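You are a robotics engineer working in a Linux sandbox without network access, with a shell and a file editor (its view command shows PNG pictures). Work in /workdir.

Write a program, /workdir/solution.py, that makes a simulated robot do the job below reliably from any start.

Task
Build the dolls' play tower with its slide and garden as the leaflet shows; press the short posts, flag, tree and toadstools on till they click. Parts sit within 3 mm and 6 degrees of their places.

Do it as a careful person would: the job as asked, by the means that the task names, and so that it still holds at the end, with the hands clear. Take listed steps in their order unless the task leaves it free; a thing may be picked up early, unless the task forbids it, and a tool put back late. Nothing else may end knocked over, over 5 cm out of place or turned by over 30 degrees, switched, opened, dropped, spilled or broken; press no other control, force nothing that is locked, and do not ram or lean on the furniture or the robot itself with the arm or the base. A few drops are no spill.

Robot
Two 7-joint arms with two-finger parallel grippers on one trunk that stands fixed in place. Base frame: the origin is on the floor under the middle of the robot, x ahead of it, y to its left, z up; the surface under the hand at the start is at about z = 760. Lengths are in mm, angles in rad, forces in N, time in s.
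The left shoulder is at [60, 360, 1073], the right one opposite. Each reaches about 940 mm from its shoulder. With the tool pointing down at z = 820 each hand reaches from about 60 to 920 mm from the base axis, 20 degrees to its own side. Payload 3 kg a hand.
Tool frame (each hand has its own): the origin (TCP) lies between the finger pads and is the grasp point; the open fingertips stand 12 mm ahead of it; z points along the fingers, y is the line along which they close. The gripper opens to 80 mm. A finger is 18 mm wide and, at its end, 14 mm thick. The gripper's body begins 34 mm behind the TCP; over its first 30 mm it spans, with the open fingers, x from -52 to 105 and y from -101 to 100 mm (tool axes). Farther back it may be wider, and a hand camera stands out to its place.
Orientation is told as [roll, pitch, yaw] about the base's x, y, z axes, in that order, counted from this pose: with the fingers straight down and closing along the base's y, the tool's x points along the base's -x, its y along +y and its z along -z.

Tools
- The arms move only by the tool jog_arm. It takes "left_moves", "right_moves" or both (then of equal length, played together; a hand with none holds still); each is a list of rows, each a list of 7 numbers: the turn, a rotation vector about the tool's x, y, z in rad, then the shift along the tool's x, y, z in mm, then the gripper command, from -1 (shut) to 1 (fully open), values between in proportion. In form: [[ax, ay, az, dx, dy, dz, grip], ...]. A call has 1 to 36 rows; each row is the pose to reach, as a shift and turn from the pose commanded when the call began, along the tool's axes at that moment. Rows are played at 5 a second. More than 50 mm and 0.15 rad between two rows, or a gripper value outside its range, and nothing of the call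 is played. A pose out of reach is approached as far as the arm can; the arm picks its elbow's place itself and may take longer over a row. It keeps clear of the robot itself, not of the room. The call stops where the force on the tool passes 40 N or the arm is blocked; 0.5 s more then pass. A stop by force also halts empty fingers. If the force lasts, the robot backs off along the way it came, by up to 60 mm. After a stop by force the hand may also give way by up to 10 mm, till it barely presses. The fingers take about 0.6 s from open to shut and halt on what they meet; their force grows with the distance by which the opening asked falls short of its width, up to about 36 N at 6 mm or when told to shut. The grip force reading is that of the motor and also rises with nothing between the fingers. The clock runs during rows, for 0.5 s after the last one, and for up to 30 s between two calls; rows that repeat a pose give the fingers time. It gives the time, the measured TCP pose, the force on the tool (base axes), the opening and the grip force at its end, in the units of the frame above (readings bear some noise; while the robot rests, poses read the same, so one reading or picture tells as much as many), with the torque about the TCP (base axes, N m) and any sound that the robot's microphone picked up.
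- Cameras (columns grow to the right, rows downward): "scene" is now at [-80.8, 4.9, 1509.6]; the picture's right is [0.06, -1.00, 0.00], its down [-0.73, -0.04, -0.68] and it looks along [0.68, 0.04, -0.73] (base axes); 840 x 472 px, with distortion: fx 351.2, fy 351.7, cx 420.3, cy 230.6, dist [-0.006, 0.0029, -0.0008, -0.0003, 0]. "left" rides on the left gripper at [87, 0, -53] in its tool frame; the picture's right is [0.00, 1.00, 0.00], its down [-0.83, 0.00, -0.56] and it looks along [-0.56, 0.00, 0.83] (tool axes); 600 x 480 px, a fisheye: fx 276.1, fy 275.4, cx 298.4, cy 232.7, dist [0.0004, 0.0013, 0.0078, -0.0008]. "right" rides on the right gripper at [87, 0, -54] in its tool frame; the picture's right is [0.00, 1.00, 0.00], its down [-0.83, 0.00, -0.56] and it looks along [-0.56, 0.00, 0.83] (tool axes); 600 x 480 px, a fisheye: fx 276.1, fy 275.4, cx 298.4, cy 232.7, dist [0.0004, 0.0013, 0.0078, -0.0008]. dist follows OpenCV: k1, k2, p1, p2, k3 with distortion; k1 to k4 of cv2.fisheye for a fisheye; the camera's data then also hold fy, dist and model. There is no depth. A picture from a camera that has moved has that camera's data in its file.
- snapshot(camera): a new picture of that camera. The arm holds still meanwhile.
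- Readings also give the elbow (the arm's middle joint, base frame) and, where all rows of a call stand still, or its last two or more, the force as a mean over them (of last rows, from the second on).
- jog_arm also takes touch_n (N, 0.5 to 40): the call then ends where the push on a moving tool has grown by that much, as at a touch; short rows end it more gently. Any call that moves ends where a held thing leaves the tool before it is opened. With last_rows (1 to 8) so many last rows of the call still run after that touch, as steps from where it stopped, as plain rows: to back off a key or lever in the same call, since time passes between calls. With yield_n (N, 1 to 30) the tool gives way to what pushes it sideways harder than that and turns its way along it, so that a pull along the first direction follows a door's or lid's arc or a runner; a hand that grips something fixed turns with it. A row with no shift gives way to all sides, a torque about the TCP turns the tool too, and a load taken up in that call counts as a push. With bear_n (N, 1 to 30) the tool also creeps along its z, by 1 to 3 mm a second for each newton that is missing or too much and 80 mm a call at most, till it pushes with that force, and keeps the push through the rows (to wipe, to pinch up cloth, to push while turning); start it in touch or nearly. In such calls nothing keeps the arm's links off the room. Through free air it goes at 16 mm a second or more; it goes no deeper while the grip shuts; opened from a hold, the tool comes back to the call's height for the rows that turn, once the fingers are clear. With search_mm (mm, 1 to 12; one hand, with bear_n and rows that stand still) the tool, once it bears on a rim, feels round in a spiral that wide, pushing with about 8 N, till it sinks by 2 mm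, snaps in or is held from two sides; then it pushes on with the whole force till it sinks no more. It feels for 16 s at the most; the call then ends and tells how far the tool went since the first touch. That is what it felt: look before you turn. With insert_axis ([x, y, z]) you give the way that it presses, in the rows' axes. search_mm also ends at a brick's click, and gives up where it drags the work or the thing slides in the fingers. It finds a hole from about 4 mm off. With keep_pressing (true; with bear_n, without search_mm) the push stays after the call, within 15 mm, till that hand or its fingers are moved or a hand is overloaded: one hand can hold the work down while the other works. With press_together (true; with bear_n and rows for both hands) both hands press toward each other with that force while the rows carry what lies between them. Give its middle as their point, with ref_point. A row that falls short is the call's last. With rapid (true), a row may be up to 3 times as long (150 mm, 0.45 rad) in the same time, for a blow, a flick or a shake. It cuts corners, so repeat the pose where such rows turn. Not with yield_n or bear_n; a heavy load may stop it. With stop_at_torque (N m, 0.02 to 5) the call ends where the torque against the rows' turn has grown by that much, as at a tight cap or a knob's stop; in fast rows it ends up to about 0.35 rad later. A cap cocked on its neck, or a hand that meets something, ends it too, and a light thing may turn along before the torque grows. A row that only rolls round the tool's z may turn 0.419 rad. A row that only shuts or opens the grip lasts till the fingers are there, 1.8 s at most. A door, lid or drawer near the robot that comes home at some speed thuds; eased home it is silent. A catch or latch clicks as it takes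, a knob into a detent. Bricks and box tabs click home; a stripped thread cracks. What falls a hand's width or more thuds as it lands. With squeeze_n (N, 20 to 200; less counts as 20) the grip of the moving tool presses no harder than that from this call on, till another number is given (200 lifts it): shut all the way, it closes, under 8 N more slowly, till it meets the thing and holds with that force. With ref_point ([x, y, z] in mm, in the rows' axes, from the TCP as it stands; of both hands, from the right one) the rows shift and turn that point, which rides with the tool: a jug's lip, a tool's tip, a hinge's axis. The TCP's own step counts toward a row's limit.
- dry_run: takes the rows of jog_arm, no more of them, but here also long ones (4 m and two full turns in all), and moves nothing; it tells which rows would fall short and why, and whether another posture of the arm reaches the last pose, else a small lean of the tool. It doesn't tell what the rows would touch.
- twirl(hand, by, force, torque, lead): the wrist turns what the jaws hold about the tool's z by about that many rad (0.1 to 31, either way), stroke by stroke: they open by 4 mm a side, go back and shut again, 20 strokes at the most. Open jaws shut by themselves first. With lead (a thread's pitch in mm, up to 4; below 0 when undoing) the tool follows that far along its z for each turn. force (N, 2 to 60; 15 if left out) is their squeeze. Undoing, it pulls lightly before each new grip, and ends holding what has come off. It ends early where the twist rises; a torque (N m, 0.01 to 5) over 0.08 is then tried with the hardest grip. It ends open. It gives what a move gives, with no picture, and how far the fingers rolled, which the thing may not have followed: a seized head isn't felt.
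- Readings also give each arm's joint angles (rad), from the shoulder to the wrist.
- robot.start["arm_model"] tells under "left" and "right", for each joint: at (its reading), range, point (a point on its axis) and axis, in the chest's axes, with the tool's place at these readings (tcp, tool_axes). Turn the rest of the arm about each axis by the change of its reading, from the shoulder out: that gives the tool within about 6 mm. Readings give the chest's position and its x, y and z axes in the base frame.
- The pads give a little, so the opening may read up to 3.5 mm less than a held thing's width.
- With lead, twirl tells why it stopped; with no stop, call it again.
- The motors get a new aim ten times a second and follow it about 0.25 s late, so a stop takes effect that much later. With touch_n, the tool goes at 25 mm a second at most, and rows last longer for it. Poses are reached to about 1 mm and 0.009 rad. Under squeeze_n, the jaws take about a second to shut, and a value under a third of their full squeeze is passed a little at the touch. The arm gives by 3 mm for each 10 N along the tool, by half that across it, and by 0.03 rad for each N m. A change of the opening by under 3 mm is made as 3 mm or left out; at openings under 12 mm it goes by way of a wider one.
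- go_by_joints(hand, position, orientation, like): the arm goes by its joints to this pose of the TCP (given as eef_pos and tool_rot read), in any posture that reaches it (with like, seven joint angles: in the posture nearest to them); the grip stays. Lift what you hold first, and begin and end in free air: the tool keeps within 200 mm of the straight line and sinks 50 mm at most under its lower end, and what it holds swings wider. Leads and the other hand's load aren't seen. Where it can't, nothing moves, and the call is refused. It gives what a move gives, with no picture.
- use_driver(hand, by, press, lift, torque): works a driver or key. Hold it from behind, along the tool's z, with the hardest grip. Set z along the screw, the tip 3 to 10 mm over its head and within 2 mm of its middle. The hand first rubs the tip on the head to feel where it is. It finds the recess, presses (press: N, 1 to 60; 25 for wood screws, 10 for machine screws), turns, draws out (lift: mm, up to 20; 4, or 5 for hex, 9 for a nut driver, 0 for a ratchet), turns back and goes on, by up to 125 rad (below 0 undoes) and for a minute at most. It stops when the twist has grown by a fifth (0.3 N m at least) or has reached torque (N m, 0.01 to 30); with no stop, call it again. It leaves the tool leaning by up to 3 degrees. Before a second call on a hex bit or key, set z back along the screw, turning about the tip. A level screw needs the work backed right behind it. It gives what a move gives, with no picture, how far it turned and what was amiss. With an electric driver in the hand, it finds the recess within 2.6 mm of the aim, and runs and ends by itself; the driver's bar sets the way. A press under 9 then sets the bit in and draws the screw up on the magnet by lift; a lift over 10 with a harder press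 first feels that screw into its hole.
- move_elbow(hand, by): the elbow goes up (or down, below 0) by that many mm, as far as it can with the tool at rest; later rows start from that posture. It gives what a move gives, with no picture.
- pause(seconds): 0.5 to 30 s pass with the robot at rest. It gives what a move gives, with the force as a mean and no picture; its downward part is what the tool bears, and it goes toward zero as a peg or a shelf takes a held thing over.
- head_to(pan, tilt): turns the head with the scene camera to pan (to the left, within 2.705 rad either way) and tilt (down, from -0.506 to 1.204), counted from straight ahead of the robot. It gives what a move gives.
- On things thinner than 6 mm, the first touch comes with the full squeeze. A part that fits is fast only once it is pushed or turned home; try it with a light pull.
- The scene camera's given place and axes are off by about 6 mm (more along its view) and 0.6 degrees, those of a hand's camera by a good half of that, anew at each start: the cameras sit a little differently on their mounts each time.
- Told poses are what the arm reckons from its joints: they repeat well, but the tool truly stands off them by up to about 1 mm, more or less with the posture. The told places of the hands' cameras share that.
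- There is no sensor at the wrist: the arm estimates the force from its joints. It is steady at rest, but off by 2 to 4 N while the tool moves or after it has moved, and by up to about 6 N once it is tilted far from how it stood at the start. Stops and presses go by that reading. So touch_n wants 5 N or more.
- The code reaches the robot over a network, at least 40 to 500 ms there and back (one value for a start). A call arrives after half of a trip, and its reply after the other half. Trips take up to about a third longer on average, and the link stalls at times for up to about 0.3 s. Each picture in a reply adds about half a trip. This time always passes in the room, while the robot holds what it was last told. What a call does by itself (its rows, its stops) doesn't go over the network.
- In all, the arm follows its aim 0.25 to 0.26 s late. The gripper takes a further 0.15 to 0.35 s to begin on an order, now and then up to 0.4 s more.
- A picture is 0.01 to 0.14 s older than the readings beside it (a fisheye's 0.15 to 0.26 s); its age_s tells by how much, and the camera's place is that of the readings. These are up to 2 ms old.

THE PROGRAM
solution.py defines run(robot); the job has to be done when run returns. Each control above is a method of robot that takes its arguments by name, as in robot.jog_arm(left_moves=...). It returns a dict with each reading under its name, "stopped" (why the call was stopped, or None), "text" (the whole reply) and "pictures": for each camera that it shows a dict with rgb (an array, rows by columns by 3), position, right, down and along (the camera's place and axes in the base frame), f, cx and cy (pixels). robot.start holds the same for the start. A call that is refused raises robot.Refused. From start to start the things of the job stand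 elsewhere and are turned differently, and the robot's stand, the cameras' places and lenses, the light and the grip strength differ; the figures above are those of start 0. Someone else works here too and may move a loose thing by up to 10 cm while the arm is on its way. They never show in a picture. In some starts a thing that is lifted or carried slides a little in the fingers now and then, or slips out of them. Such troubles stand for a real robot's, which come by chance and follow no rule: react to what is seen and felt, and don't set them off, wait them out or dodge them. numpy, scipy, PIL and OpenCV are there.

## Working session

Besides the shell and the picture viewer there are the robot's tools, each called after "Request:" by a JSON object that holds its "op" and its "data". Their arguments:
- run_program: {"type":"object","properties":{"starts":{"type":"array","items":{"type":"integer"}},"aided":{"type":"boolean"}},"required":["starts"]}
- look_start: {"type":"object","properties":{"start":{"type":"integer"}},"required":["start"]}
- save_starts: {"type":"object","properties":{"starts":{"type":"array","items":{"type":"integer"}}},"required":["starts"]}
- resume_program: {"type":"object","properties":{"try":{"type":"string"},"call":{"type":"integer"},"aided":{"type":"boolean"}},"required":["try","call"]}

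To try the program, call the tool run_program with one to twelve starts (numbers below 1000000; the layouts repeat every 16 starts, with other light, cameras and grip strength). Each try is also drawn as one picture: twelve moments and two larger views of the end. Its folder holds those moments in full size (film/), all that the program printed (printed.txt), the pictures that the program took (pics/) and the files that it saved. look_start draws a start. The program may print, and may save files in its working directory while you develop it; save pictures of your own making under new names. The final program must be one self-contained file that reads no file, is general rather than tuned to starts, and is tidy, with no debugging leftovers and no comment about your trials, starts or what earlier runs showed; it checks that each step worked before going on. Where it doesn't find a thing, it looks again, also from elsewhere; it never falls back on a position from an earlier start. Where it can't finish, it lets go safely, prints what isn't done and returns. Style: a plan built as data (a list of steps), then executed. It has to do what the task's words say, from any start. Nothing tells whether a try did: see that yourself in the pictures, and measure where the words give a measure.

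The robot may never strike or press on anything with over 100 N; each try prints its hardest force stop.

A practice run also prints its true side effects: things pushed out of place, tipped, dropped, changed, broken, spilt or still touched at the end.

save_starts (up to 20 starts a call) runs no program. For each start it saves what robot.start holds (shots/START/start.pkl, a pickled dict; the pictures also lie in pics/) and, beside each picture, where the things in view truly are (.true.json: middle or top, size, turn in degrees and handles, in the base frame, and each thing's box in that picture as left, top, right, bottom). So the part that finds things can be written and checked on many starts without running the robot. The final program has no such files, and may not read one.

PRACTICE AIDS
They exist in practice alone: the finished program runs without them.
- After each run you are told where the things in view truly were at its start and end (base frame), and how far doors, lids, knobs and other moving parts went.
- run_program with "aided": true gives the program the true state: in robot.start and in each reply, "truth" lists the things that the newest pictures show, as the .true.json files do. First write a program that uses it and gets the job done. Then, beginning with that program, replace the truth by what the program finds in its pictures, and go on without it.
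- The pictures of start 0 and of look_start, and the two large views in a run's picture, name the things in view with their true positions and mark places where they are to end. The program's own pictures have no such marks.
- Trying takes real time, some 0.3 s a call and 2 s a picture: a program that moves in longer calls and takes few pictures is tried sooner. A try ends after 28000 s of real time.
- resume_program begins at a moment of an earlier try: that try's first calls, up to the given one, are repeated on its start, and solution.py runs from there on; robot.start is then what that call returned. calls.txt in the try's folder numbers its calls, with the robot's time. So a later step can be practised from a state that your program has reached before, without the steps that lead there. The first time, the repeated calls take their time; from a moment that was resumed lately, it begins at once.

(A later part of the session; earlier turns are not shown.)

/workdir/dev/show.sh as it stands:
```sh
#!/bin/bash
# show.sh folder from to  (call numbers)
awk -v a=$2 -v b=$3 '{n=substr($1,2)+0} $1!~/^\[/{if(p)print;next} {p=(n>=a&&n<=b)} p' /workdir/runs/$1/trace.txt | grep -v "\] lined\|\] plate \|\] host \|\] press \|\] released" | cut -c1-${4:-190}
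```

Request:
{"op": "run_program", "data": {"starts": [39,40,43,44,45,46,47,48]}}

```text
start 39: the program ran to its end; ended at 1634 s after 622 calls; force stops 0; side effects: none; picture: runs/021_start39/film.png
truly, at the start (base frame, mm): tower lawn plate middle [614.0, -60.0, 770.0], turned -175.0 degrees; toy sandpit middle [765.0, -348.0, 773.0], turned -87.0 degrees; tall post middle [600.0, 254.0, 808.0], turned -90.0 degrees; tall post middle [600.0, 210.0, 808.0], turned -90.0 degrees; tall post middle [600.0, 166.0, 808.0], turned -90.0 degrees; tall post middle [600.0, 122.0, 808.0], turned -90.0 degrees; tower deck middle [688.0, 218.0, 776.0], turned -90.0 degrees; slide chute middle [852.0, -298.0, 804.0], turned -87.0 degrees; toy ladder middle [760.0, -257.0, 804.0], turned 93.0 degrees; toy railing middle [688.0, 124.0, 787.0], turned 0.0 degrees; toy railing middle [826.0, 124.0, 787.0], turned 0.0 degrees; tower roof middle [826.0, 216.0, 794.0], turned -90.0 degrees; short post middle [555.0, 254.0, 804.0], turned -90.0 degrees; short post middle [555.0, 210.0, 804.0], turned -90.0 degrees; short post middle [555.0, 166.0, 804.0], turned -90.0 degrees; short post middle [555.0, 122.0, 804.0], turned -90.0 degrees
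truly, at the end (base frame, mm): tower lawn plate middle [608.0, -66.0, 770.0], turned -173.0 degrees; toy sandpit middle [648.0, -83.0, 777.0], turned -172.0 degrees; tall post middle [614.0, -128.0, 878.0], turned 172.0 degrees; tall post middle [603.0, -48.0, 878.0], turned -83.0 degrees; tall post middle [693.0, -117.0, 878.0], turned -113.0 degrees; tall post middle [683.0, -38.0, 878.0], turned -157.0 degrees; tower deck middle [648.0, -82.0, 829.0], turned 97.0 degrees; slide chute middle [548.0, -96.0, 808.0], turned -173.0 degrees; toy ladder middle [711.0, -75.0, 808.0], turned 7.0 degrees; toy railing middle [643.0, -40.0, 847.0], turned -173.0 degrees; toy railing middle [654.0, -125.0, 847.0], turned 7.0 degrees; tower roof middle [648.0, -83.0, 944.0], turned -83.0 degrees; short post middle [614.0, -128.0, 809.0], turned -98.0 degrees; short post middle [603.0, -48.0, 809.0], turned -83.0 degrees; short post middle [693.0, -117.0, 809.0], turned -97.0 degrees; short post middle [683.0, -38.0, 809.0], turned -128.0 degrees
deck: not where it was: tall post
railing 2: the railing does not show clearly
The play tower is built.
calls 622 real s 2892 cpu s 121

start 40: the program ran to its end; ended at 1459 s after 573 calls; force stops 0; side effects: none; picture: runs/021_start40/film.png
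truly, at the start (base frame, mm): tower lawn plate middle [697.0, 87.0, 770.0], turned 177.0 degrees; toy sandpit middle [767.0, -191.0, 773.0], turned -94.0 degrees; tall post middle [598.0, 397.0, 808.0], turned -90.0 degrees; tall post middle [598.0, 353.0, 808.0], turned -90.0 degrees; tall post middle [598.0, 309.0, 808.0], turned -90.0 degrees; tall post middle [598.0, 265.0, 808.0], turned -90.0 degrees; tower deck middle [686.0, 361.0, 776.0], turned -90.0 degrees; slide chute middle [859.0, -153.0, 804.0], turned -94.0 degrees; toy ladder middle [773.0, -101.0, 804.0], turned 86.0 degrees; toy railing middle [686.0, 267.0, 787.0], turned 0.0 degrees; toy railing middle [824.0, 268.0, 787.0], turned 0.0 degrees; tower roof middle [824.0, 360.0, 794.0], turned -90.0 degrees; short post middle [553.0, 397.0, 804.0], turned -90.0 degrees; short post middle [553.0, 353.0, 804.0], turned -90.0 degrees; short post middle [553.0, 309.0, 804.0], turned -90.0 degrees; short post middle [553.0, 265.0, 804.0], turned -90.0 degrees
truly, at the end (base frame, mm): tower lawn plate middle [692.0, 87.0, 770.0], turned 177.0 degrees; toy sandpit middle [728.0, 63.0, 777.0], turned -93.0 degrees; tall post middle [687.0, 25.0, 878.0], turned -167.0 degrees; tall post middle [690.0, 105.0, 878.0], turned -152.0 degrees; tall post middle [770.0, 102.0, 878.0], turned -75.0 degrees; tall post middle [767.0, 22.0, 878.0], turned -122.0 degrees; tower deck middle [729.0, 64.0, 829.0], turned 87.0 degrees; slide chute middle [628.0, 69.0, 808.0], turned 177.0 degrees; toy ladder middle [792.0, 61.0, 808.0], turned -3.0 degrees; toy railing middle [727.0, 21.0, 847.0], turned -2.0 degrees; tower roof middle [729.0, 64.0, 944.0], turned 177.0 degrees; short post middle [690.0, 105.0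, 809.0], turned -18.0 degrees; short post middle [687.0, 25.0, 809.0], turned -107.0 degrees; short post middle [767.0, 22.0, 809.0], turned -122.0 degrees; toy flag middle [722.0, 64.0, 985.0], turned 180.0 degrees; toy tree trunk middle [602.0, 144.0, 802.0], turned -21.0 degrees
sandpit: not where it was: sandpit
The play tower is built.
calls 573 real s 2608 cpu s 108

start 43: the program ran to its end; ended at 1790 s after 701 calls; force stops 0; side effects: none; picture: runs/021_start43/film.png
truly, at the start (base frame, mm): tower lawn plate middle [525.0, -73.0, 770.0], turned -8.0 degrees; toy sandpit middle [711.0, -347.0, 773.0], turned -93.0 degrees; tall post middle [550.0, 254.0, 808.0], turned -90.0 degrees; tall post middle [550.0, 210.0, 808.0], turned -90.0 degrees; tall post middle [550.0, 166.0, 808.0], turned -90.0 degrees; tall post middle [550.0, 122.0, 808.0], turned -90.0 degrees; tower deck middle [638.0, 218.0, 776.0], turned -90.0 degrees; slide chute middle [803.0, -307.0, 804.0], turned -93.0 degrees; toy ladder middle [715.0, -257.0, 804.0], turned 87.0 degrees; toy railing middle [638.0, 124.0, 787.0], turned 0.0 degrees; toy railing middle [776.0, 124.0, 787.0], turned 0.0 degrees; tower roof middle [776.0, 216.0, 794.0], turned -90.0 degrees; short post middle [505.0, 254.0, 804.0], turned -90.0 degrees; short post middle [505.0, 210.0, 804.0], turned -90.0 degrees; short post middle [505.0, 166.0, 804.0], turned -90.0 degrees; short post middle [505.0, 122.0, 804.0], turned -90.0 degrees
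truly, at the end (base frame, mm): 
toadstool 1: the toadstool does not sit in its place
toadstool 1: the part has slid, so that the hand has no room
toadstool 1: the hand met something
toadstool 1: the hand met something
toadstool 1: the hand met something
toadstool 1: the hand met something
toadstool 1: the part is not seen between the fingers
toadstool 1: there is no free way for the hand
toadstool 1: the hand met something
toadstool 1: there is no free way for the hand
toadstool 1: the hand met something
toadstool 1: not where it was: toadstool
toadstool 1: there is no free way for the hand
Stopped: toadstool 1 did not work
Not done: toadstool 1, toadstool 2, crown
calls 701 real s 3518 cpu s 344

start 44: the program ran to its end; ended at 1417 s after 659 calls; force stops 0; side effects: none; picture: runs/021_start44/film.png
truly, at the start (base frame, mm): tower lawn plate middle [658.0, -42.0, 770.0], turned -9.0 degrees; toy sandpit middle [803.0, -325.0, 773.0], turned -91.0 degrees; tall post middle [646.0, 246.0, 808.0], turned -91.0 degrees; tall post middle [646.0, 202.0, 808.0], turned -91.0 degrees; tall post middle [645.0, 158.0, 808.0], turned -91.0 degrees; tall post middle [645.0, 114.0, 808.0], turned -91.0 degrees; tower deck middle [734.0, 209.0, 776.0], turned -91.0 degrees; slide chute middle [893.0, -282.0, 804.0], turned -91.0 degrees; toy ladder middle [804.0, -234.0, 804.0], turned 89.0 degrees; toy railing middle [733.0, 115.0, 787.0], turned -1.0 degrees; toy railing middle [871.0, 113.0, 787.0], turned -1.0 degrees; tower roof middle [872.0, 205.0, 794.0], turned -91.0 degrees; short post middle [601.0, 247.0, 804.0], turned -91.0 degrees; short post middle [601.0, 203.0, 804.0], turned -91.0 degrees; short post middle [600.0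, 159.0, 804.0], turned -91.0 degrees; short post middle [600.0, 115.0, 804.0], turned -91.0 degrees
truly, at the end (base frame, mm): tower lawn plate middle [635.0, -5.0, 770.0], turned -10.0 degrees; toy sandpit middle [602.0, 23.0, 777.0], turned 80.0 degrees; tall post middle [647.0, 55.0, 878.0], turned 163.0 degrees; tall post middle [554.0, -10.0, 878.0], turned -89.0 degrees; tall post middle [569.0, 69.0, 878.0], turned -162.0 degrees; tall post middle [633.0, -24.0, 878.0], turned -3.0 degrees; tower deck middle [602.0, 23.0, 829.0], turned -10.0 degrees; slide chute middle [702.0, 6.0, 808.0], turned -10.0 degrees; toy ladder middle [540.0, 35.0, 808.0], turned 169.0 degrees; toy railing middle [594.0, -19.0, 847.0], turned 170.0 degrees; toy railing middle [609.0, 65.0, 847.0], turned -10.0 degrees; tower roof middle [599.0, 22.0, 944.0], turned -100.0 degrees; short post middle [634.0, -23.0, 809.0], turned -26.0 degrees; short post middle [570.0, 70.0, 809.0], turned -86.0 degrees; short post middle [555.0, -9.0, 809.0], turned -70.0 degrees; toy flag middle [606.0, 21.0, 985.0], turned -11.0 degrees
deck: stopped in row 29 (left hand): the held thing left the tool; the commanded pose is now the measured one
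deck: not where it was: tall post
deck: the plate is not where it was
slide: not where it was: railing
The play tower is built.
calls 659 real s 2579 cpu s 142

start 45: the program ran to its end; ended at 1203 s after 550 calls; force stops 0; side effects: none; picture: runs/021_start45/film.png
truly, at the start (base frame, mm): tower lawn plate middle [635.0, -103.0, 770.0], turned 162.0 degrees; toy sandpit middle [715.0, -401.0, 773.0], turned -88.0 degrees; tall post middle [550.0, 204.0, 808.0], turned -90.0 degrees; tall post middle [550.0, 160.0, 808.0], turned -90.0 degrees; tall post middle [550.0, 116.0, 808.0], turned -90.0 degrees; tall post middle [550.0, 72.0, 808.0], turned -90.0 degrees; tower deck middle [638.0, 168.0, 776.0], turned -90.0 degrees; slide chute middle [803.0, -353.0, 804.0], turned -88.0 degrees; toy ladder middle [711.0, -311.0, 804.0], turned 92.0 degrees; toy railing middle [638.0, 74.0, 787.0], turned 0.0 degrees; toy railing middle [776.0, 74.0, 787.0], turned 0.0 degrees; tower roof middle [776.0, 166.0, 794.0], turned -90.0 degrees; short post middle [505.0, 204.0, 804.0], turned -90.0 degrees; short post middle [505.0, 160.0, 804.0], turned -90.0 degrees; short post middle [505.0, 116.0, 804.0], turned -90.0 degrees; short post middle [505.0, 72.0, 804.0], turned -90.0 degrees
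truly, at the end (base frame, mm): tower lawn plate middle [629.0, -101.0, 770.0], turned 162.0 degrees; toy sandpit middle [658.0, -133.0, 777.0], turned 72.0 degrees; tall post middle [608.0, -159.0, 878.0], turned 177.0 degrees; tall post middle [684.0, -184.0, 878.0], turned -138.0 degrees; tall post middle [709.0, -108.0, 878.0], turned -123.0 degrees; tall post middle [633.0, -83.0, 878.0], turned 116.0 degrees; tower deck middle [658.0, -133.0, 829.0], turned 72.0 degrees; slide chute middle [562.0, -102.0, 808.0], turned 162.0 degrees; toy ladder middle [718.0, -153.0, 808.0], turned -18.0 degrees; toy railing middle [672.0, -93.0, 847.0], turned 162.0 degrees; toy railing middle [645.0, -174.0, 847.0], turned -18.0 degrees; tower roof middle [658.0, -133.0, 944.0], turned 162.0 degrees; short post middle [608.0, -159.0, 809.0], turned -93.0 degrees; short post middle [633.0, -83.0, 809.0], turned -108.0 degrees; short post middle [684.0, -184.0, 809.0], turned -137.0 degrees; short post middle [709.0, -108.0, 809.0], turned -108.0 degrees
The play tower is built.
calls 550 real s 2308 cpu s 132

start 46: the program ran to its end; ended at 2347 s after 898 calls; force stops 0; side effects: none; picture: runs/021_start46/film.png
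truly, at the start (base frame, mm): tower lawn plate middle [672.0, 35.0, 770.0], turned -88.0 degrees; toy sandpit middle [805.0, -252.0, 773.0], turned -90.0 degrees; tall post middle [650.0, 354.0, 808.0], turned -90.0 degrees; tall post middle [650.0, 310.0, 808.0], turned -90.0 degrees; tall post middle [650.0, 266.0, 808.0], turned -90.0 degrees; tall post middle [650.0, 222.0, 808.0], turned -90.0 degrees; tower deck middle [738.0, 318.0, 776.0], turned -90.0 degrees; slide chute middle [895.0, -207.0, 804.0], turned -90.0 degrees; toy ladder middle [805.0, -162.0, 804.0], turned 90.0 degrees; toy railing middle [738.0, 224.0, 787.0], turned 0.0 degrees; toy railing middle [876.0, 224.0, 787.0], turned 0.0 degrees; tower roof middle [876.0, 316.0, 794.0], turned -90.0 degrees; short post middle [605.0, 354.0, 804.0], turned -90.0 degrees; short post middle [605.0, 310.0, 804.0], turned -90.0 degrees; short post middle [605.0, 266.0, 804.0], turned -90.0 degrees; short post middle [605.0, 222.0, 804.0], turned -90.0 degrees
truly, at the end (base frame, mm): tower lawn plate middle [671.0, 35.0, 770.0], turned -87.0 degrees; toy sandpit middle [691.0, 75.0, 777.0], turned -87.0 degrees; tall post middle [650.0, 354.0, 808.0], turned -90.0 degrees; tall post middle [650.0, 310.0, 808.0], turned -90.0 degrees; tall post middle [650.0, 266.0, 808.0], turned -90.0 degrees; tall post middle [650.0, 222.0, 808.0], turned -90.0 degrees; tower deck middle [738.0, 318.0, 776.0], turned -90.0 degrees; slide chute middle [895.0, -208.0, 804.0], turned -90.0 degrees; toy ladder middle [473.0, 27.0, 800.0], turned 90.0 degrees; toy railing middle [738.0, 224.0, 787.0], turned 0.0 degrees; toy railing middle [876.0, 224.0, 787.0], turned 0.0 degrees; tower roof middle [876.0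, 316.0, 794.0], turned -90.0 degrees; short post middle [733.0, 36.0, 809.0], turned -88.0 degrees; short post middle [653.0, 33.0, 809.0], turned -72.0 degrees; short post middle [729.0, 116.0, 809.0], turned -117.0 degrees; short post middle [649.0, 112.0, 809.0], turned -87.0 degrees
Stopped: the deck is not to be found
Not done: deck, ladder, slide, railing 1, railing 2, tall post 1, tall post 2, tall post 3, tall post 4, roof, trunk, flag, toadstool 1, toadstool 2, crown
calls 898 real s 2992 cpu s 307

start 47: the program ran to its end; ended at 1289 s after 572 calls; force stops 0; side effects: none; picture: runs/021_start47/film.png
truly, at the start (base frame, mm): tower lawn plate middle [623.0, -64.0, 770.0], turned -93.0 degrees; toy sandpit middle [770.0, -355.0, 773.0], turned -89.0 degrees; tall post middle [600.0, 254.0, 808.0], turned -90.0 degrees; tall post middle [600.0, 210.0, 808.0], turned -90.0 degrees; tall post middle [600.0, 166.0, 808.0], turned -90.0 degrees; tall post middle [600.0, 122.0, 808.0], turned -90.0 degrees; tower deck middle [688.0, 218.0, 776.0], turned -90.0 degrees; slide chute middle [859.0, -310.0, 804.0], turned -89.0 degrees; toy ladder middle [769.0, -265.0, 804.0], turned 91.0 degrees; toy railing middle [688.0, 124.0, 787.0], turned 0.0 degrees; toy railing middle [826.0, 124.0, 787.0], turned 0.0 degrees; tower roof middle [826.0, 216.0, 794.0], turned -90.0 degrees; short post middle [555.0, 254.0, 804.0], turned -90.0 degrees; short post middle [555.0, 210.0, 804.0], turned -90.0 degrees; short post middle [555.0, 166.0, 804.0], turned -90.0 degrees; short post middle [555.0, 122.0, 804.0], turned -90.0 degrees
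truly, at the end (base frame, mm): tower lawn plate middle [619.0, -66.0, 770.0], turned -92.0 degrees; toy sandpit middle [642.0, -29.0, 777.0], turned 88.0 degrees; tall post middle [681.0, -71.0, 878.0], turned -122.0 degrees; tall post middle [601.0, -68.0, 878.0], turned -77.0 degrees; tall post middle [684.0, 9.0, 878.0], turned -77.0 degrees; tall post middle [604.0, 12.0, 878.0], turned -108.0 degrees; tower deck middle [642.0, -30.0, 829.0], turned 88.0 degrees; slide chute middle [639.0, -131.0, 808.0], turned -92.0 degrees; toy ladder middle [647.0, 28.0, 814.0], turned 88.0 degrees; toy railing middle [684.0, -31.0, 847.0], turned 88.0 degrees; toy railing middle [599.0, -28.0, 847.0], turned 87.0 degrees; tower roof middle [642.0, -29.0, 944.0], turned -92.0 degrees; short post middle [601.0, -67.0, 809.0], turned -78.0 degrees; short post middle [684.0, 9.0, 809.0], turned -151.0 degrees; short post middle [604.0, 12.0, 809.0], turned -107.0 degrees; toy flag middle [642.0, -36.0, 985.0], turned -90.0 degrees
slide: the hand met something
The play tower is built.
calls 572 real s 2376 cpu s 102

start 48: the program ran to its end; ended at 1206 s after 588 calls; force stops 0; side effects: none; picture: runs/021_start48/film.png
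truly, at the start (base frame, mm): tower lawn plate middle [542.0, 108.0, 770.0], turned -3.0 degrees; toy sandpit middle [704.0, -189.0, 773.0], turned -91.0 degrees; tall post middle [550.0, 404.0, 808.0], turned -90.0 degrees; tall post middle [550.0, 360.0, 808.0], turned -90.0 degrees; tall post middle [550.0, 316.0, 808.0], turned -90.0 degrees; tall post middle [550.0, 272.0, 808.0], turned -90.0 degrees; tower deck middle [638.0, 368.0, 776.0], turned -90.0 degrees; slide chute middle [796.0, -147.0, 804.0], turned -91.0 degrees; toy ladder middle [707.0, -99.0, 804.0], turned 89.0 degrees; toy railing middle [638.0, 274.0, 787.0], turned 0.0 degrees; toy railing middle [776.0, 274.0, 787.0], turned 0.0 degrees; tower roof middle [776.0, 366.0, 794.0], turned -90.0 degrees; short post middle [505.0, 404.0, 804.0], turned -90.0 degrees; short post middle [505.0, 360.0, 804.0], turned -90.0 degrees; short post middle [505.0, 316.0, 804.0], turned -90.0 degrees; short post middle [505.0, 272.0, 804.0], turned -90.0 degrees
truly, at the end (base frame, mm): tower lawn plate middle [541.0, 108.0, 770.0], turned -3.0 degrees; toy sandpit middle [505.0, 133.0, 777.0], turned -3.0 degrees; tall post middle [547.0, 170.0, 878.0], turned 162.0 degrees; tall post middle [467.0, 175.0, 878.0], turned -63.0 degrees; tall post middle [462.0, 95.0, 878.0], turned -78.0 degrees; tall post middle [542.0, 90.0, 878.0], turned -152.0 degrees; tower deck middle [505.0, 133.0, 829.0], turned 87.0 degrees; slide chute middle [606.0, 127.0, 808.0], turned -3.0 degrees; toy ladder middle [442.0, 136.0, 808.0], turned 177.0 degrees; toy railing middle [502.0, 90.0, 847.0], turned 177.0 degrees; toy railing middle [508.0, 176.0, 847.0], turned -3.0 degrees; tower roof middle [504.0,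 132.0, 944.0], turned 177.0 degrees; short post middle [542.0, 90.0, 809.0], turned 162.0 degrees; short post middle [467.0, 175.0, 809.0], turned -78.0 degrees; short post middle [462.0, 95.0, 809.0], turned -150.0 degrees; toy flag middle [511.0, 132.0, 985.0], turned -3.0 degrees
short post 2: there is no free way for the hand
slide: not where it was: railing
The play tower is built.
calls 588 real s 2338 cpu s 96
```

```bash
cd /workdir && f() { dev/show.sh $1 $2 $3 165 | grep -v "^chest\|^head\|allow\|\] elbow" | head -$4; }; echo 46; head -12 runs/021_start46/trace.txt | cut -c1-150; grep "deck" runs/021_start46/trace.txt | cut -c1-170 | head -12; echo 47; grep "ladder\|slide\|TROUBLE\|touched" runs/021_start47/trace.txt | cut -c1-170
```

```text
46
[33] elbow left 29 [ 343.  288. 1219.] [ 317.  241. 1235.] 0.8 [ 0.09  0.89  0.6   1.24 -0.5   1.16 -2.75] [ 0.4   0.8   0.12  1.26 -0.1   1.09 -2.93]
[34] left [ 0.47  2.26 -1.77] [0.31 0.38 0.15] 0.91 [671.26  35.13 760.  ]
[48] elbow right 33 [ 346. -242. 1178.] [ 340. -234. 1183.] 0.4 [ 0.24  1.03  0.61  0.98 -0.54  1.26 -2.78] [ 0.3   1.    0.48  0.99 -0.43  1.24 -2.81
[49] right [-0.24  0.29 -3.44] [-0.47  0.5  -0.02] 0.89 [673.27  35.32 760.01]
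[57] tray [3.08 3.7  1.06 0.   0.   0.  ] 0.7 1772
[57] state sandpit
[64] elbow left 36 [ 337.  356. 1246.] [ 298.  274. 1279.] 0.9 [-0.21  0.83  0.82  1.58 -0.67  1.05 -1.16] [ 0.29  0.64  0.18  1.61 -0.14  0.92 -1.45]
[76] locate roof [809. 216. 831.] | 12 [860. 248. 789.] 87 0.15 0.39 | 5 [827. 244. 817.] 104 0.10 0.34 | 2 [821. 240. 827.] 85 0.06 0.27
[86] elbow right 35 [ 361. -359. 1200.] [ 339. -285. 1225.] 1.0 [-0.17  0.96  0.68  1.26 -0.7   0.97 -2.64] [ 0.25  0.83  0.04  1.29 -0.07  0.85 -2.92
[87] tray [-4.83  0.71 -1.6  -0.01  0.   -0.  ] 0.75 1593
[87] locate roof [ 801. -149.  781.] | 2 [ 781. -179.  774.] 73 0.10 0.17 | 2 [ 813. -176.  778.] 84 0.09 0.22 | 1 [ 792. -181.  791.] 75 0.07 0.15
[93] elbow left 39 [ 338.  351. 1244.] [ 305.  291. 1277.] 0.5 [-0.2   0.84  0.89  1.58 -0.68  1.15  0.38] [ 0.14  0.66  0.42  1.61 -0.29  1.03  0.17]
[135] locate deck [701. 257. 786.] | 27 [721. 289. 762.] 79 0.25 0.56 | 22 [719. 269. 767.] 89 0.24 0.53 | 18 [719. 278. 767.] 91 0.21 0.57
[161] locate deck [754. 253. 794.] | 12 [737. 263. 770.] 121 0.17 0.41 | 9 [741. 276. 775.] 123 0.15 0.47 | 7 [739. 274. 804.] 105 0.15 0.36
[803] state deck
[823] locate deck [721. 248. 801.] | 9 [736. 261. 805.] 45 0.14 0.35 | 9 [736. 267. 810.] 135 0.14 0.35 | 6 [721. 265. 796.] 124 0.11 0.44
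[860] locate deck [756. 258. 788.] | 22 [733. 264. 775.] 121 0.21 0.43 | 19 [739. 285. 766.] 76 0.22 0.57 | 17 [743. 284. 791.] 102 0.21 0.48
47
[47] == ladder None right 0 0 (-2, 0, 58) 13.5
[218] state ladder
[218] == ladder ladder right 8 8 (-2, 0, 58) 0.5
[250] placed ladder [ 0.83 -0.5   1.11] [1.39 1.25 1.18] 0.63 0.94 435 plate [621.94 -63.41 760.  ]
[250] state slide
[250] == slide slide right 0 0 (-34, -23.75, 69) 4.9
[260] touched 42.9 [-2.   0.   3.5]
[261] touched 42.9 [-1.7  0.7  2.5]
[261] TROUBLE the hand met something
[263] => slide 3.1
[276] placed slide [ 1.74 -0.54 -0.79] [-0.22  0.52  0.82] 0.74 0.99 536 plate [620.54 -63.01 760.  ]
[565] placed slide [ 0.6   0.01 -0.09] [-0.4  -0.05  0.35] 0.82 0.96 396 plate [619.28 -65.14 760.  ]
[565] placed ladder [0.1  0.53 8.38] [-0.43  0.1   0.46] 0.2 0.47 54 plate [619.28 -65.14 760.  ]
[570] placed ladder [0. 0. 0.] [0. 0. 0.] 0.0 0.0 0 plate [620.33 -65.69 760.  ]
```

```bash
cd /workdir && f() { dev/show.sh $1 $2 $3 165 | grep -v "^chest\|^head\|allow\|\] elbow" | head -$4; }; a=$(grep "state toadstool 1" runs/021_start43/trace.txt | sed 's/\[\([0-9]*\)\].*/\1/'); f 021_start43 $a 700 70
```

```text
[475] placed flag [0.41 0.03 0.08] [0.38 0.13 1.55] 0.75 0.95 272 plate [523.05 -72.46 760.  ]
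[475] state toadstool 1
[475] == toadstool toadstool 1 right 24 24 (0, 0, 18) 3.7
[479] part [ 0.01  0.12  0.01 -0.    0.   -0.  ] 0.89 0.99 278
[485] hold [ 0.1  0.3 -0.3] [0.1 0.1 0. ] 0.51 0.59 73 [ 0.7 -0.1 -1.3] [-0.1  4.1 -0. ] 0.71 0.83 101 SLID
[485] off [13.34 -9.77 58.31] 4.5
[487] hold [ 0.  -0.2  0. ] [ 0.  0. -0.] 0.84 0.91 114 
[487] off [ 0.79  0.96 22.83] 0.3
[489] hold [ 0.  -0.2  0. ] [ 0. -0. -0.] 0.80 0.91 111 
[489] off [-1.93 -0.85 13.96] 0.2
[493] sunk [0.31 0.62 8.5 ] [-2.8 -0.8  1.4]
[495] sunk [0.21 0.45 8.41] [-3.3 -1.1  3.5]
[498] sunk [-0.58 -1.37  8.42] [-2.7 -1.1  1.5]
[502] sunk [-0.19  1.64  8.32] [-2.5 -0.9  1.8]
[505] sunk [ 1.18 -0.36  8.62] [-1.7 -0.1  1.5]
[509] sunk [-1.59  1.31  8.18] [-2.3 -0.9  2.1]
[513] sunk [-1.73 -0.5   8.32] [-1.8 -0.5  1.5]
[517] sunk [1.53 0.3  8.28] [-2.1  0.   0.4]
[521] sunk [-0.68 -4.    8.21] [-0.8 -1.   1.1]
[525] sunk [0.79 3.75 8.09] [-2.4 -1.6  2.9]
[527] sunk [0.69 3.75 7.99] [-2.3 -1.5  2.7]
[528] search 2 [-0.31  1.33  2.79] stopped in row 2 (right hand): it sank and bears again, or is held from two sides; the commanded pose is now the measured one
[529] sunk [-0.31  1.23  2.79] [-1.6 -0.8  1.6]
[530] pressed -0.9 [-1.5 -1.4  2.6]
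[531] pressed -0.2 [-2.3 -1.3  2.2]
[532] pressed -0.3 [-2.5 -1.5  2.8]
[537] placed toadstool 1 [ 0.96 -0.12  4.1 ] [-0.    0.05  0.02] 0.13 0.29 33 plate [523.65 -75.12 760.  ]
[544] placed toadstool 1 [0. 0. 0.] [-0. -0. -0.] 0.0 0.21 0 plate [523.85 -75.08 760.  ]
[544] TROUBLE the toadstool does not sit in its place
[556] locate toadstool [ 437. -105.  785.] | 205 [ 433. -122.  776.] 68 0.89 0.94 | 204 [ 433. -122.  776.] 68 0.89 0.94 | 200 [ 433. -122.  776.] 67 0.88 0.94
[556] == toadstool toadstool 1 right 24 24 (0, 0, 18) 4.7
[560] part [-2.78  1.23  0.39 -0.   -0.    0.01] 0.71 0.84 196
[566] hold [-0.2 -0.1 -0.9] [ 0.  0. -0.] 0.49 0.87 40 [-0.9 -0.  -2.2] [  0.1 -25.8   0.1] 0.86 0.90 122 SLID
[566] unsure toadstool 0.44 0.54 162 6
[566] off [26.94 21.43 62.3 ] 26.1
[566] TROUBLE the part has slid, so that the hand has no room
[568] => None 10.3
[570] hold [-0.2 -0.5  0.1] [ 0.  -0.1  0. ] 0.75 0.86 109 
[570] off [ 0.97  0.72 49.86] 0.1
[572] hold [-0.2 -0.5  0.1] [ 0.  -0.1  0. ] 0.76 0.86 109 
[572] off [ 0.46  0.32 13.55] 0.1
[574] hold [-0.2 -0.5  0.1] [ 0.  -0.1  0. ] 0.75 0.85 109 
[574] off [-0.24  0.2   4.03] 0.1
[575] sunk [-0.1  -0.84 -0.65] [-2.3  0.3  0.2]
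[578] == toadstool toadstool 1 right 24 24 (0, 0, 18) 4.7
[582] part [-1.52  0.62  0.36 -0.    0.   -0.01] 0.72 0.76 213
[587] hold [-0.3  0.1 -0.4] [-0.  -0.2 -0. ] 0.76 0.96 105 
[587] unsure toadstool 0.43 0.56 162 6
[587] off [23.59 13.55 61.55] 0.9
[588] touched 45.3 [-1.9 -1.7  5.6]
[589] touched 45.8 [-1.6 -1.9  6.3]
[589] TROUBLE the hand met something
[591] => toadstool 1 4.9
[593] hold [-0.3  0.2 -0.4] [-0.  -0.2  0. ] 0.82 0.96 113 
[593] unsure toadstool 0.45 0.55 161 6
[593] off [23.65 12.73 61.68] 0.4
[594] touched 44.3 [-2.5 -0.5  4. ]
[595] touched 45.8 [-2.6 -1.2  2.7]
[596] touched 47.1 [-2.  -1.3  3.9]
[596] TROUBLE the hand met something
[598] => toadstool 1 5.0
[600] hold [-0.3 -0.2 -0.4] [-0.  -0.2 -0. ] 0.70 0.79 99 
[600] unsure toadstool 0.45 0.54 147 7
[600] off [15.17 -6.57 58.91] 0.4
[602] hold [-0.2  0.2 -0.5] [ 0.  -0.1 -0. ] 0.67 0.77 94 
[602] off [-0.25 -0.58 23.08] 0.4
[603] touched 5.2 [-2.2 -1.3  3.9]
[604] touched 5.2 [-1.6 -0.8  2.8]
[604] TROUBLE the hand met something
[606] => None 10.3
```

```bash
cd /workdir; ls; wc -l src/*.py; ls runs | tail -12; cat dev/cfg.json
```

```text
__pycache__
build.sh
dev
old
pics
runs
shots
solution.py
src
start0
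   218 src/a_geometry.py
   206 src/b_models.py
   341 src/c_vision.py
   243 src/d_arm.py
   369 src/e_table.py
   286 src/f_planner.py
   202 src/g_survey.py
   374 src/h_hands.py
   189 src/i_builder.py
  2428 total
020_start27
020_start28
020_start30
020_start31
021_start39
021_start40
021_start43
021_start44
021_start45
021_start46
021_start47
021_start48
{"drops":4,"noclick":2}
```

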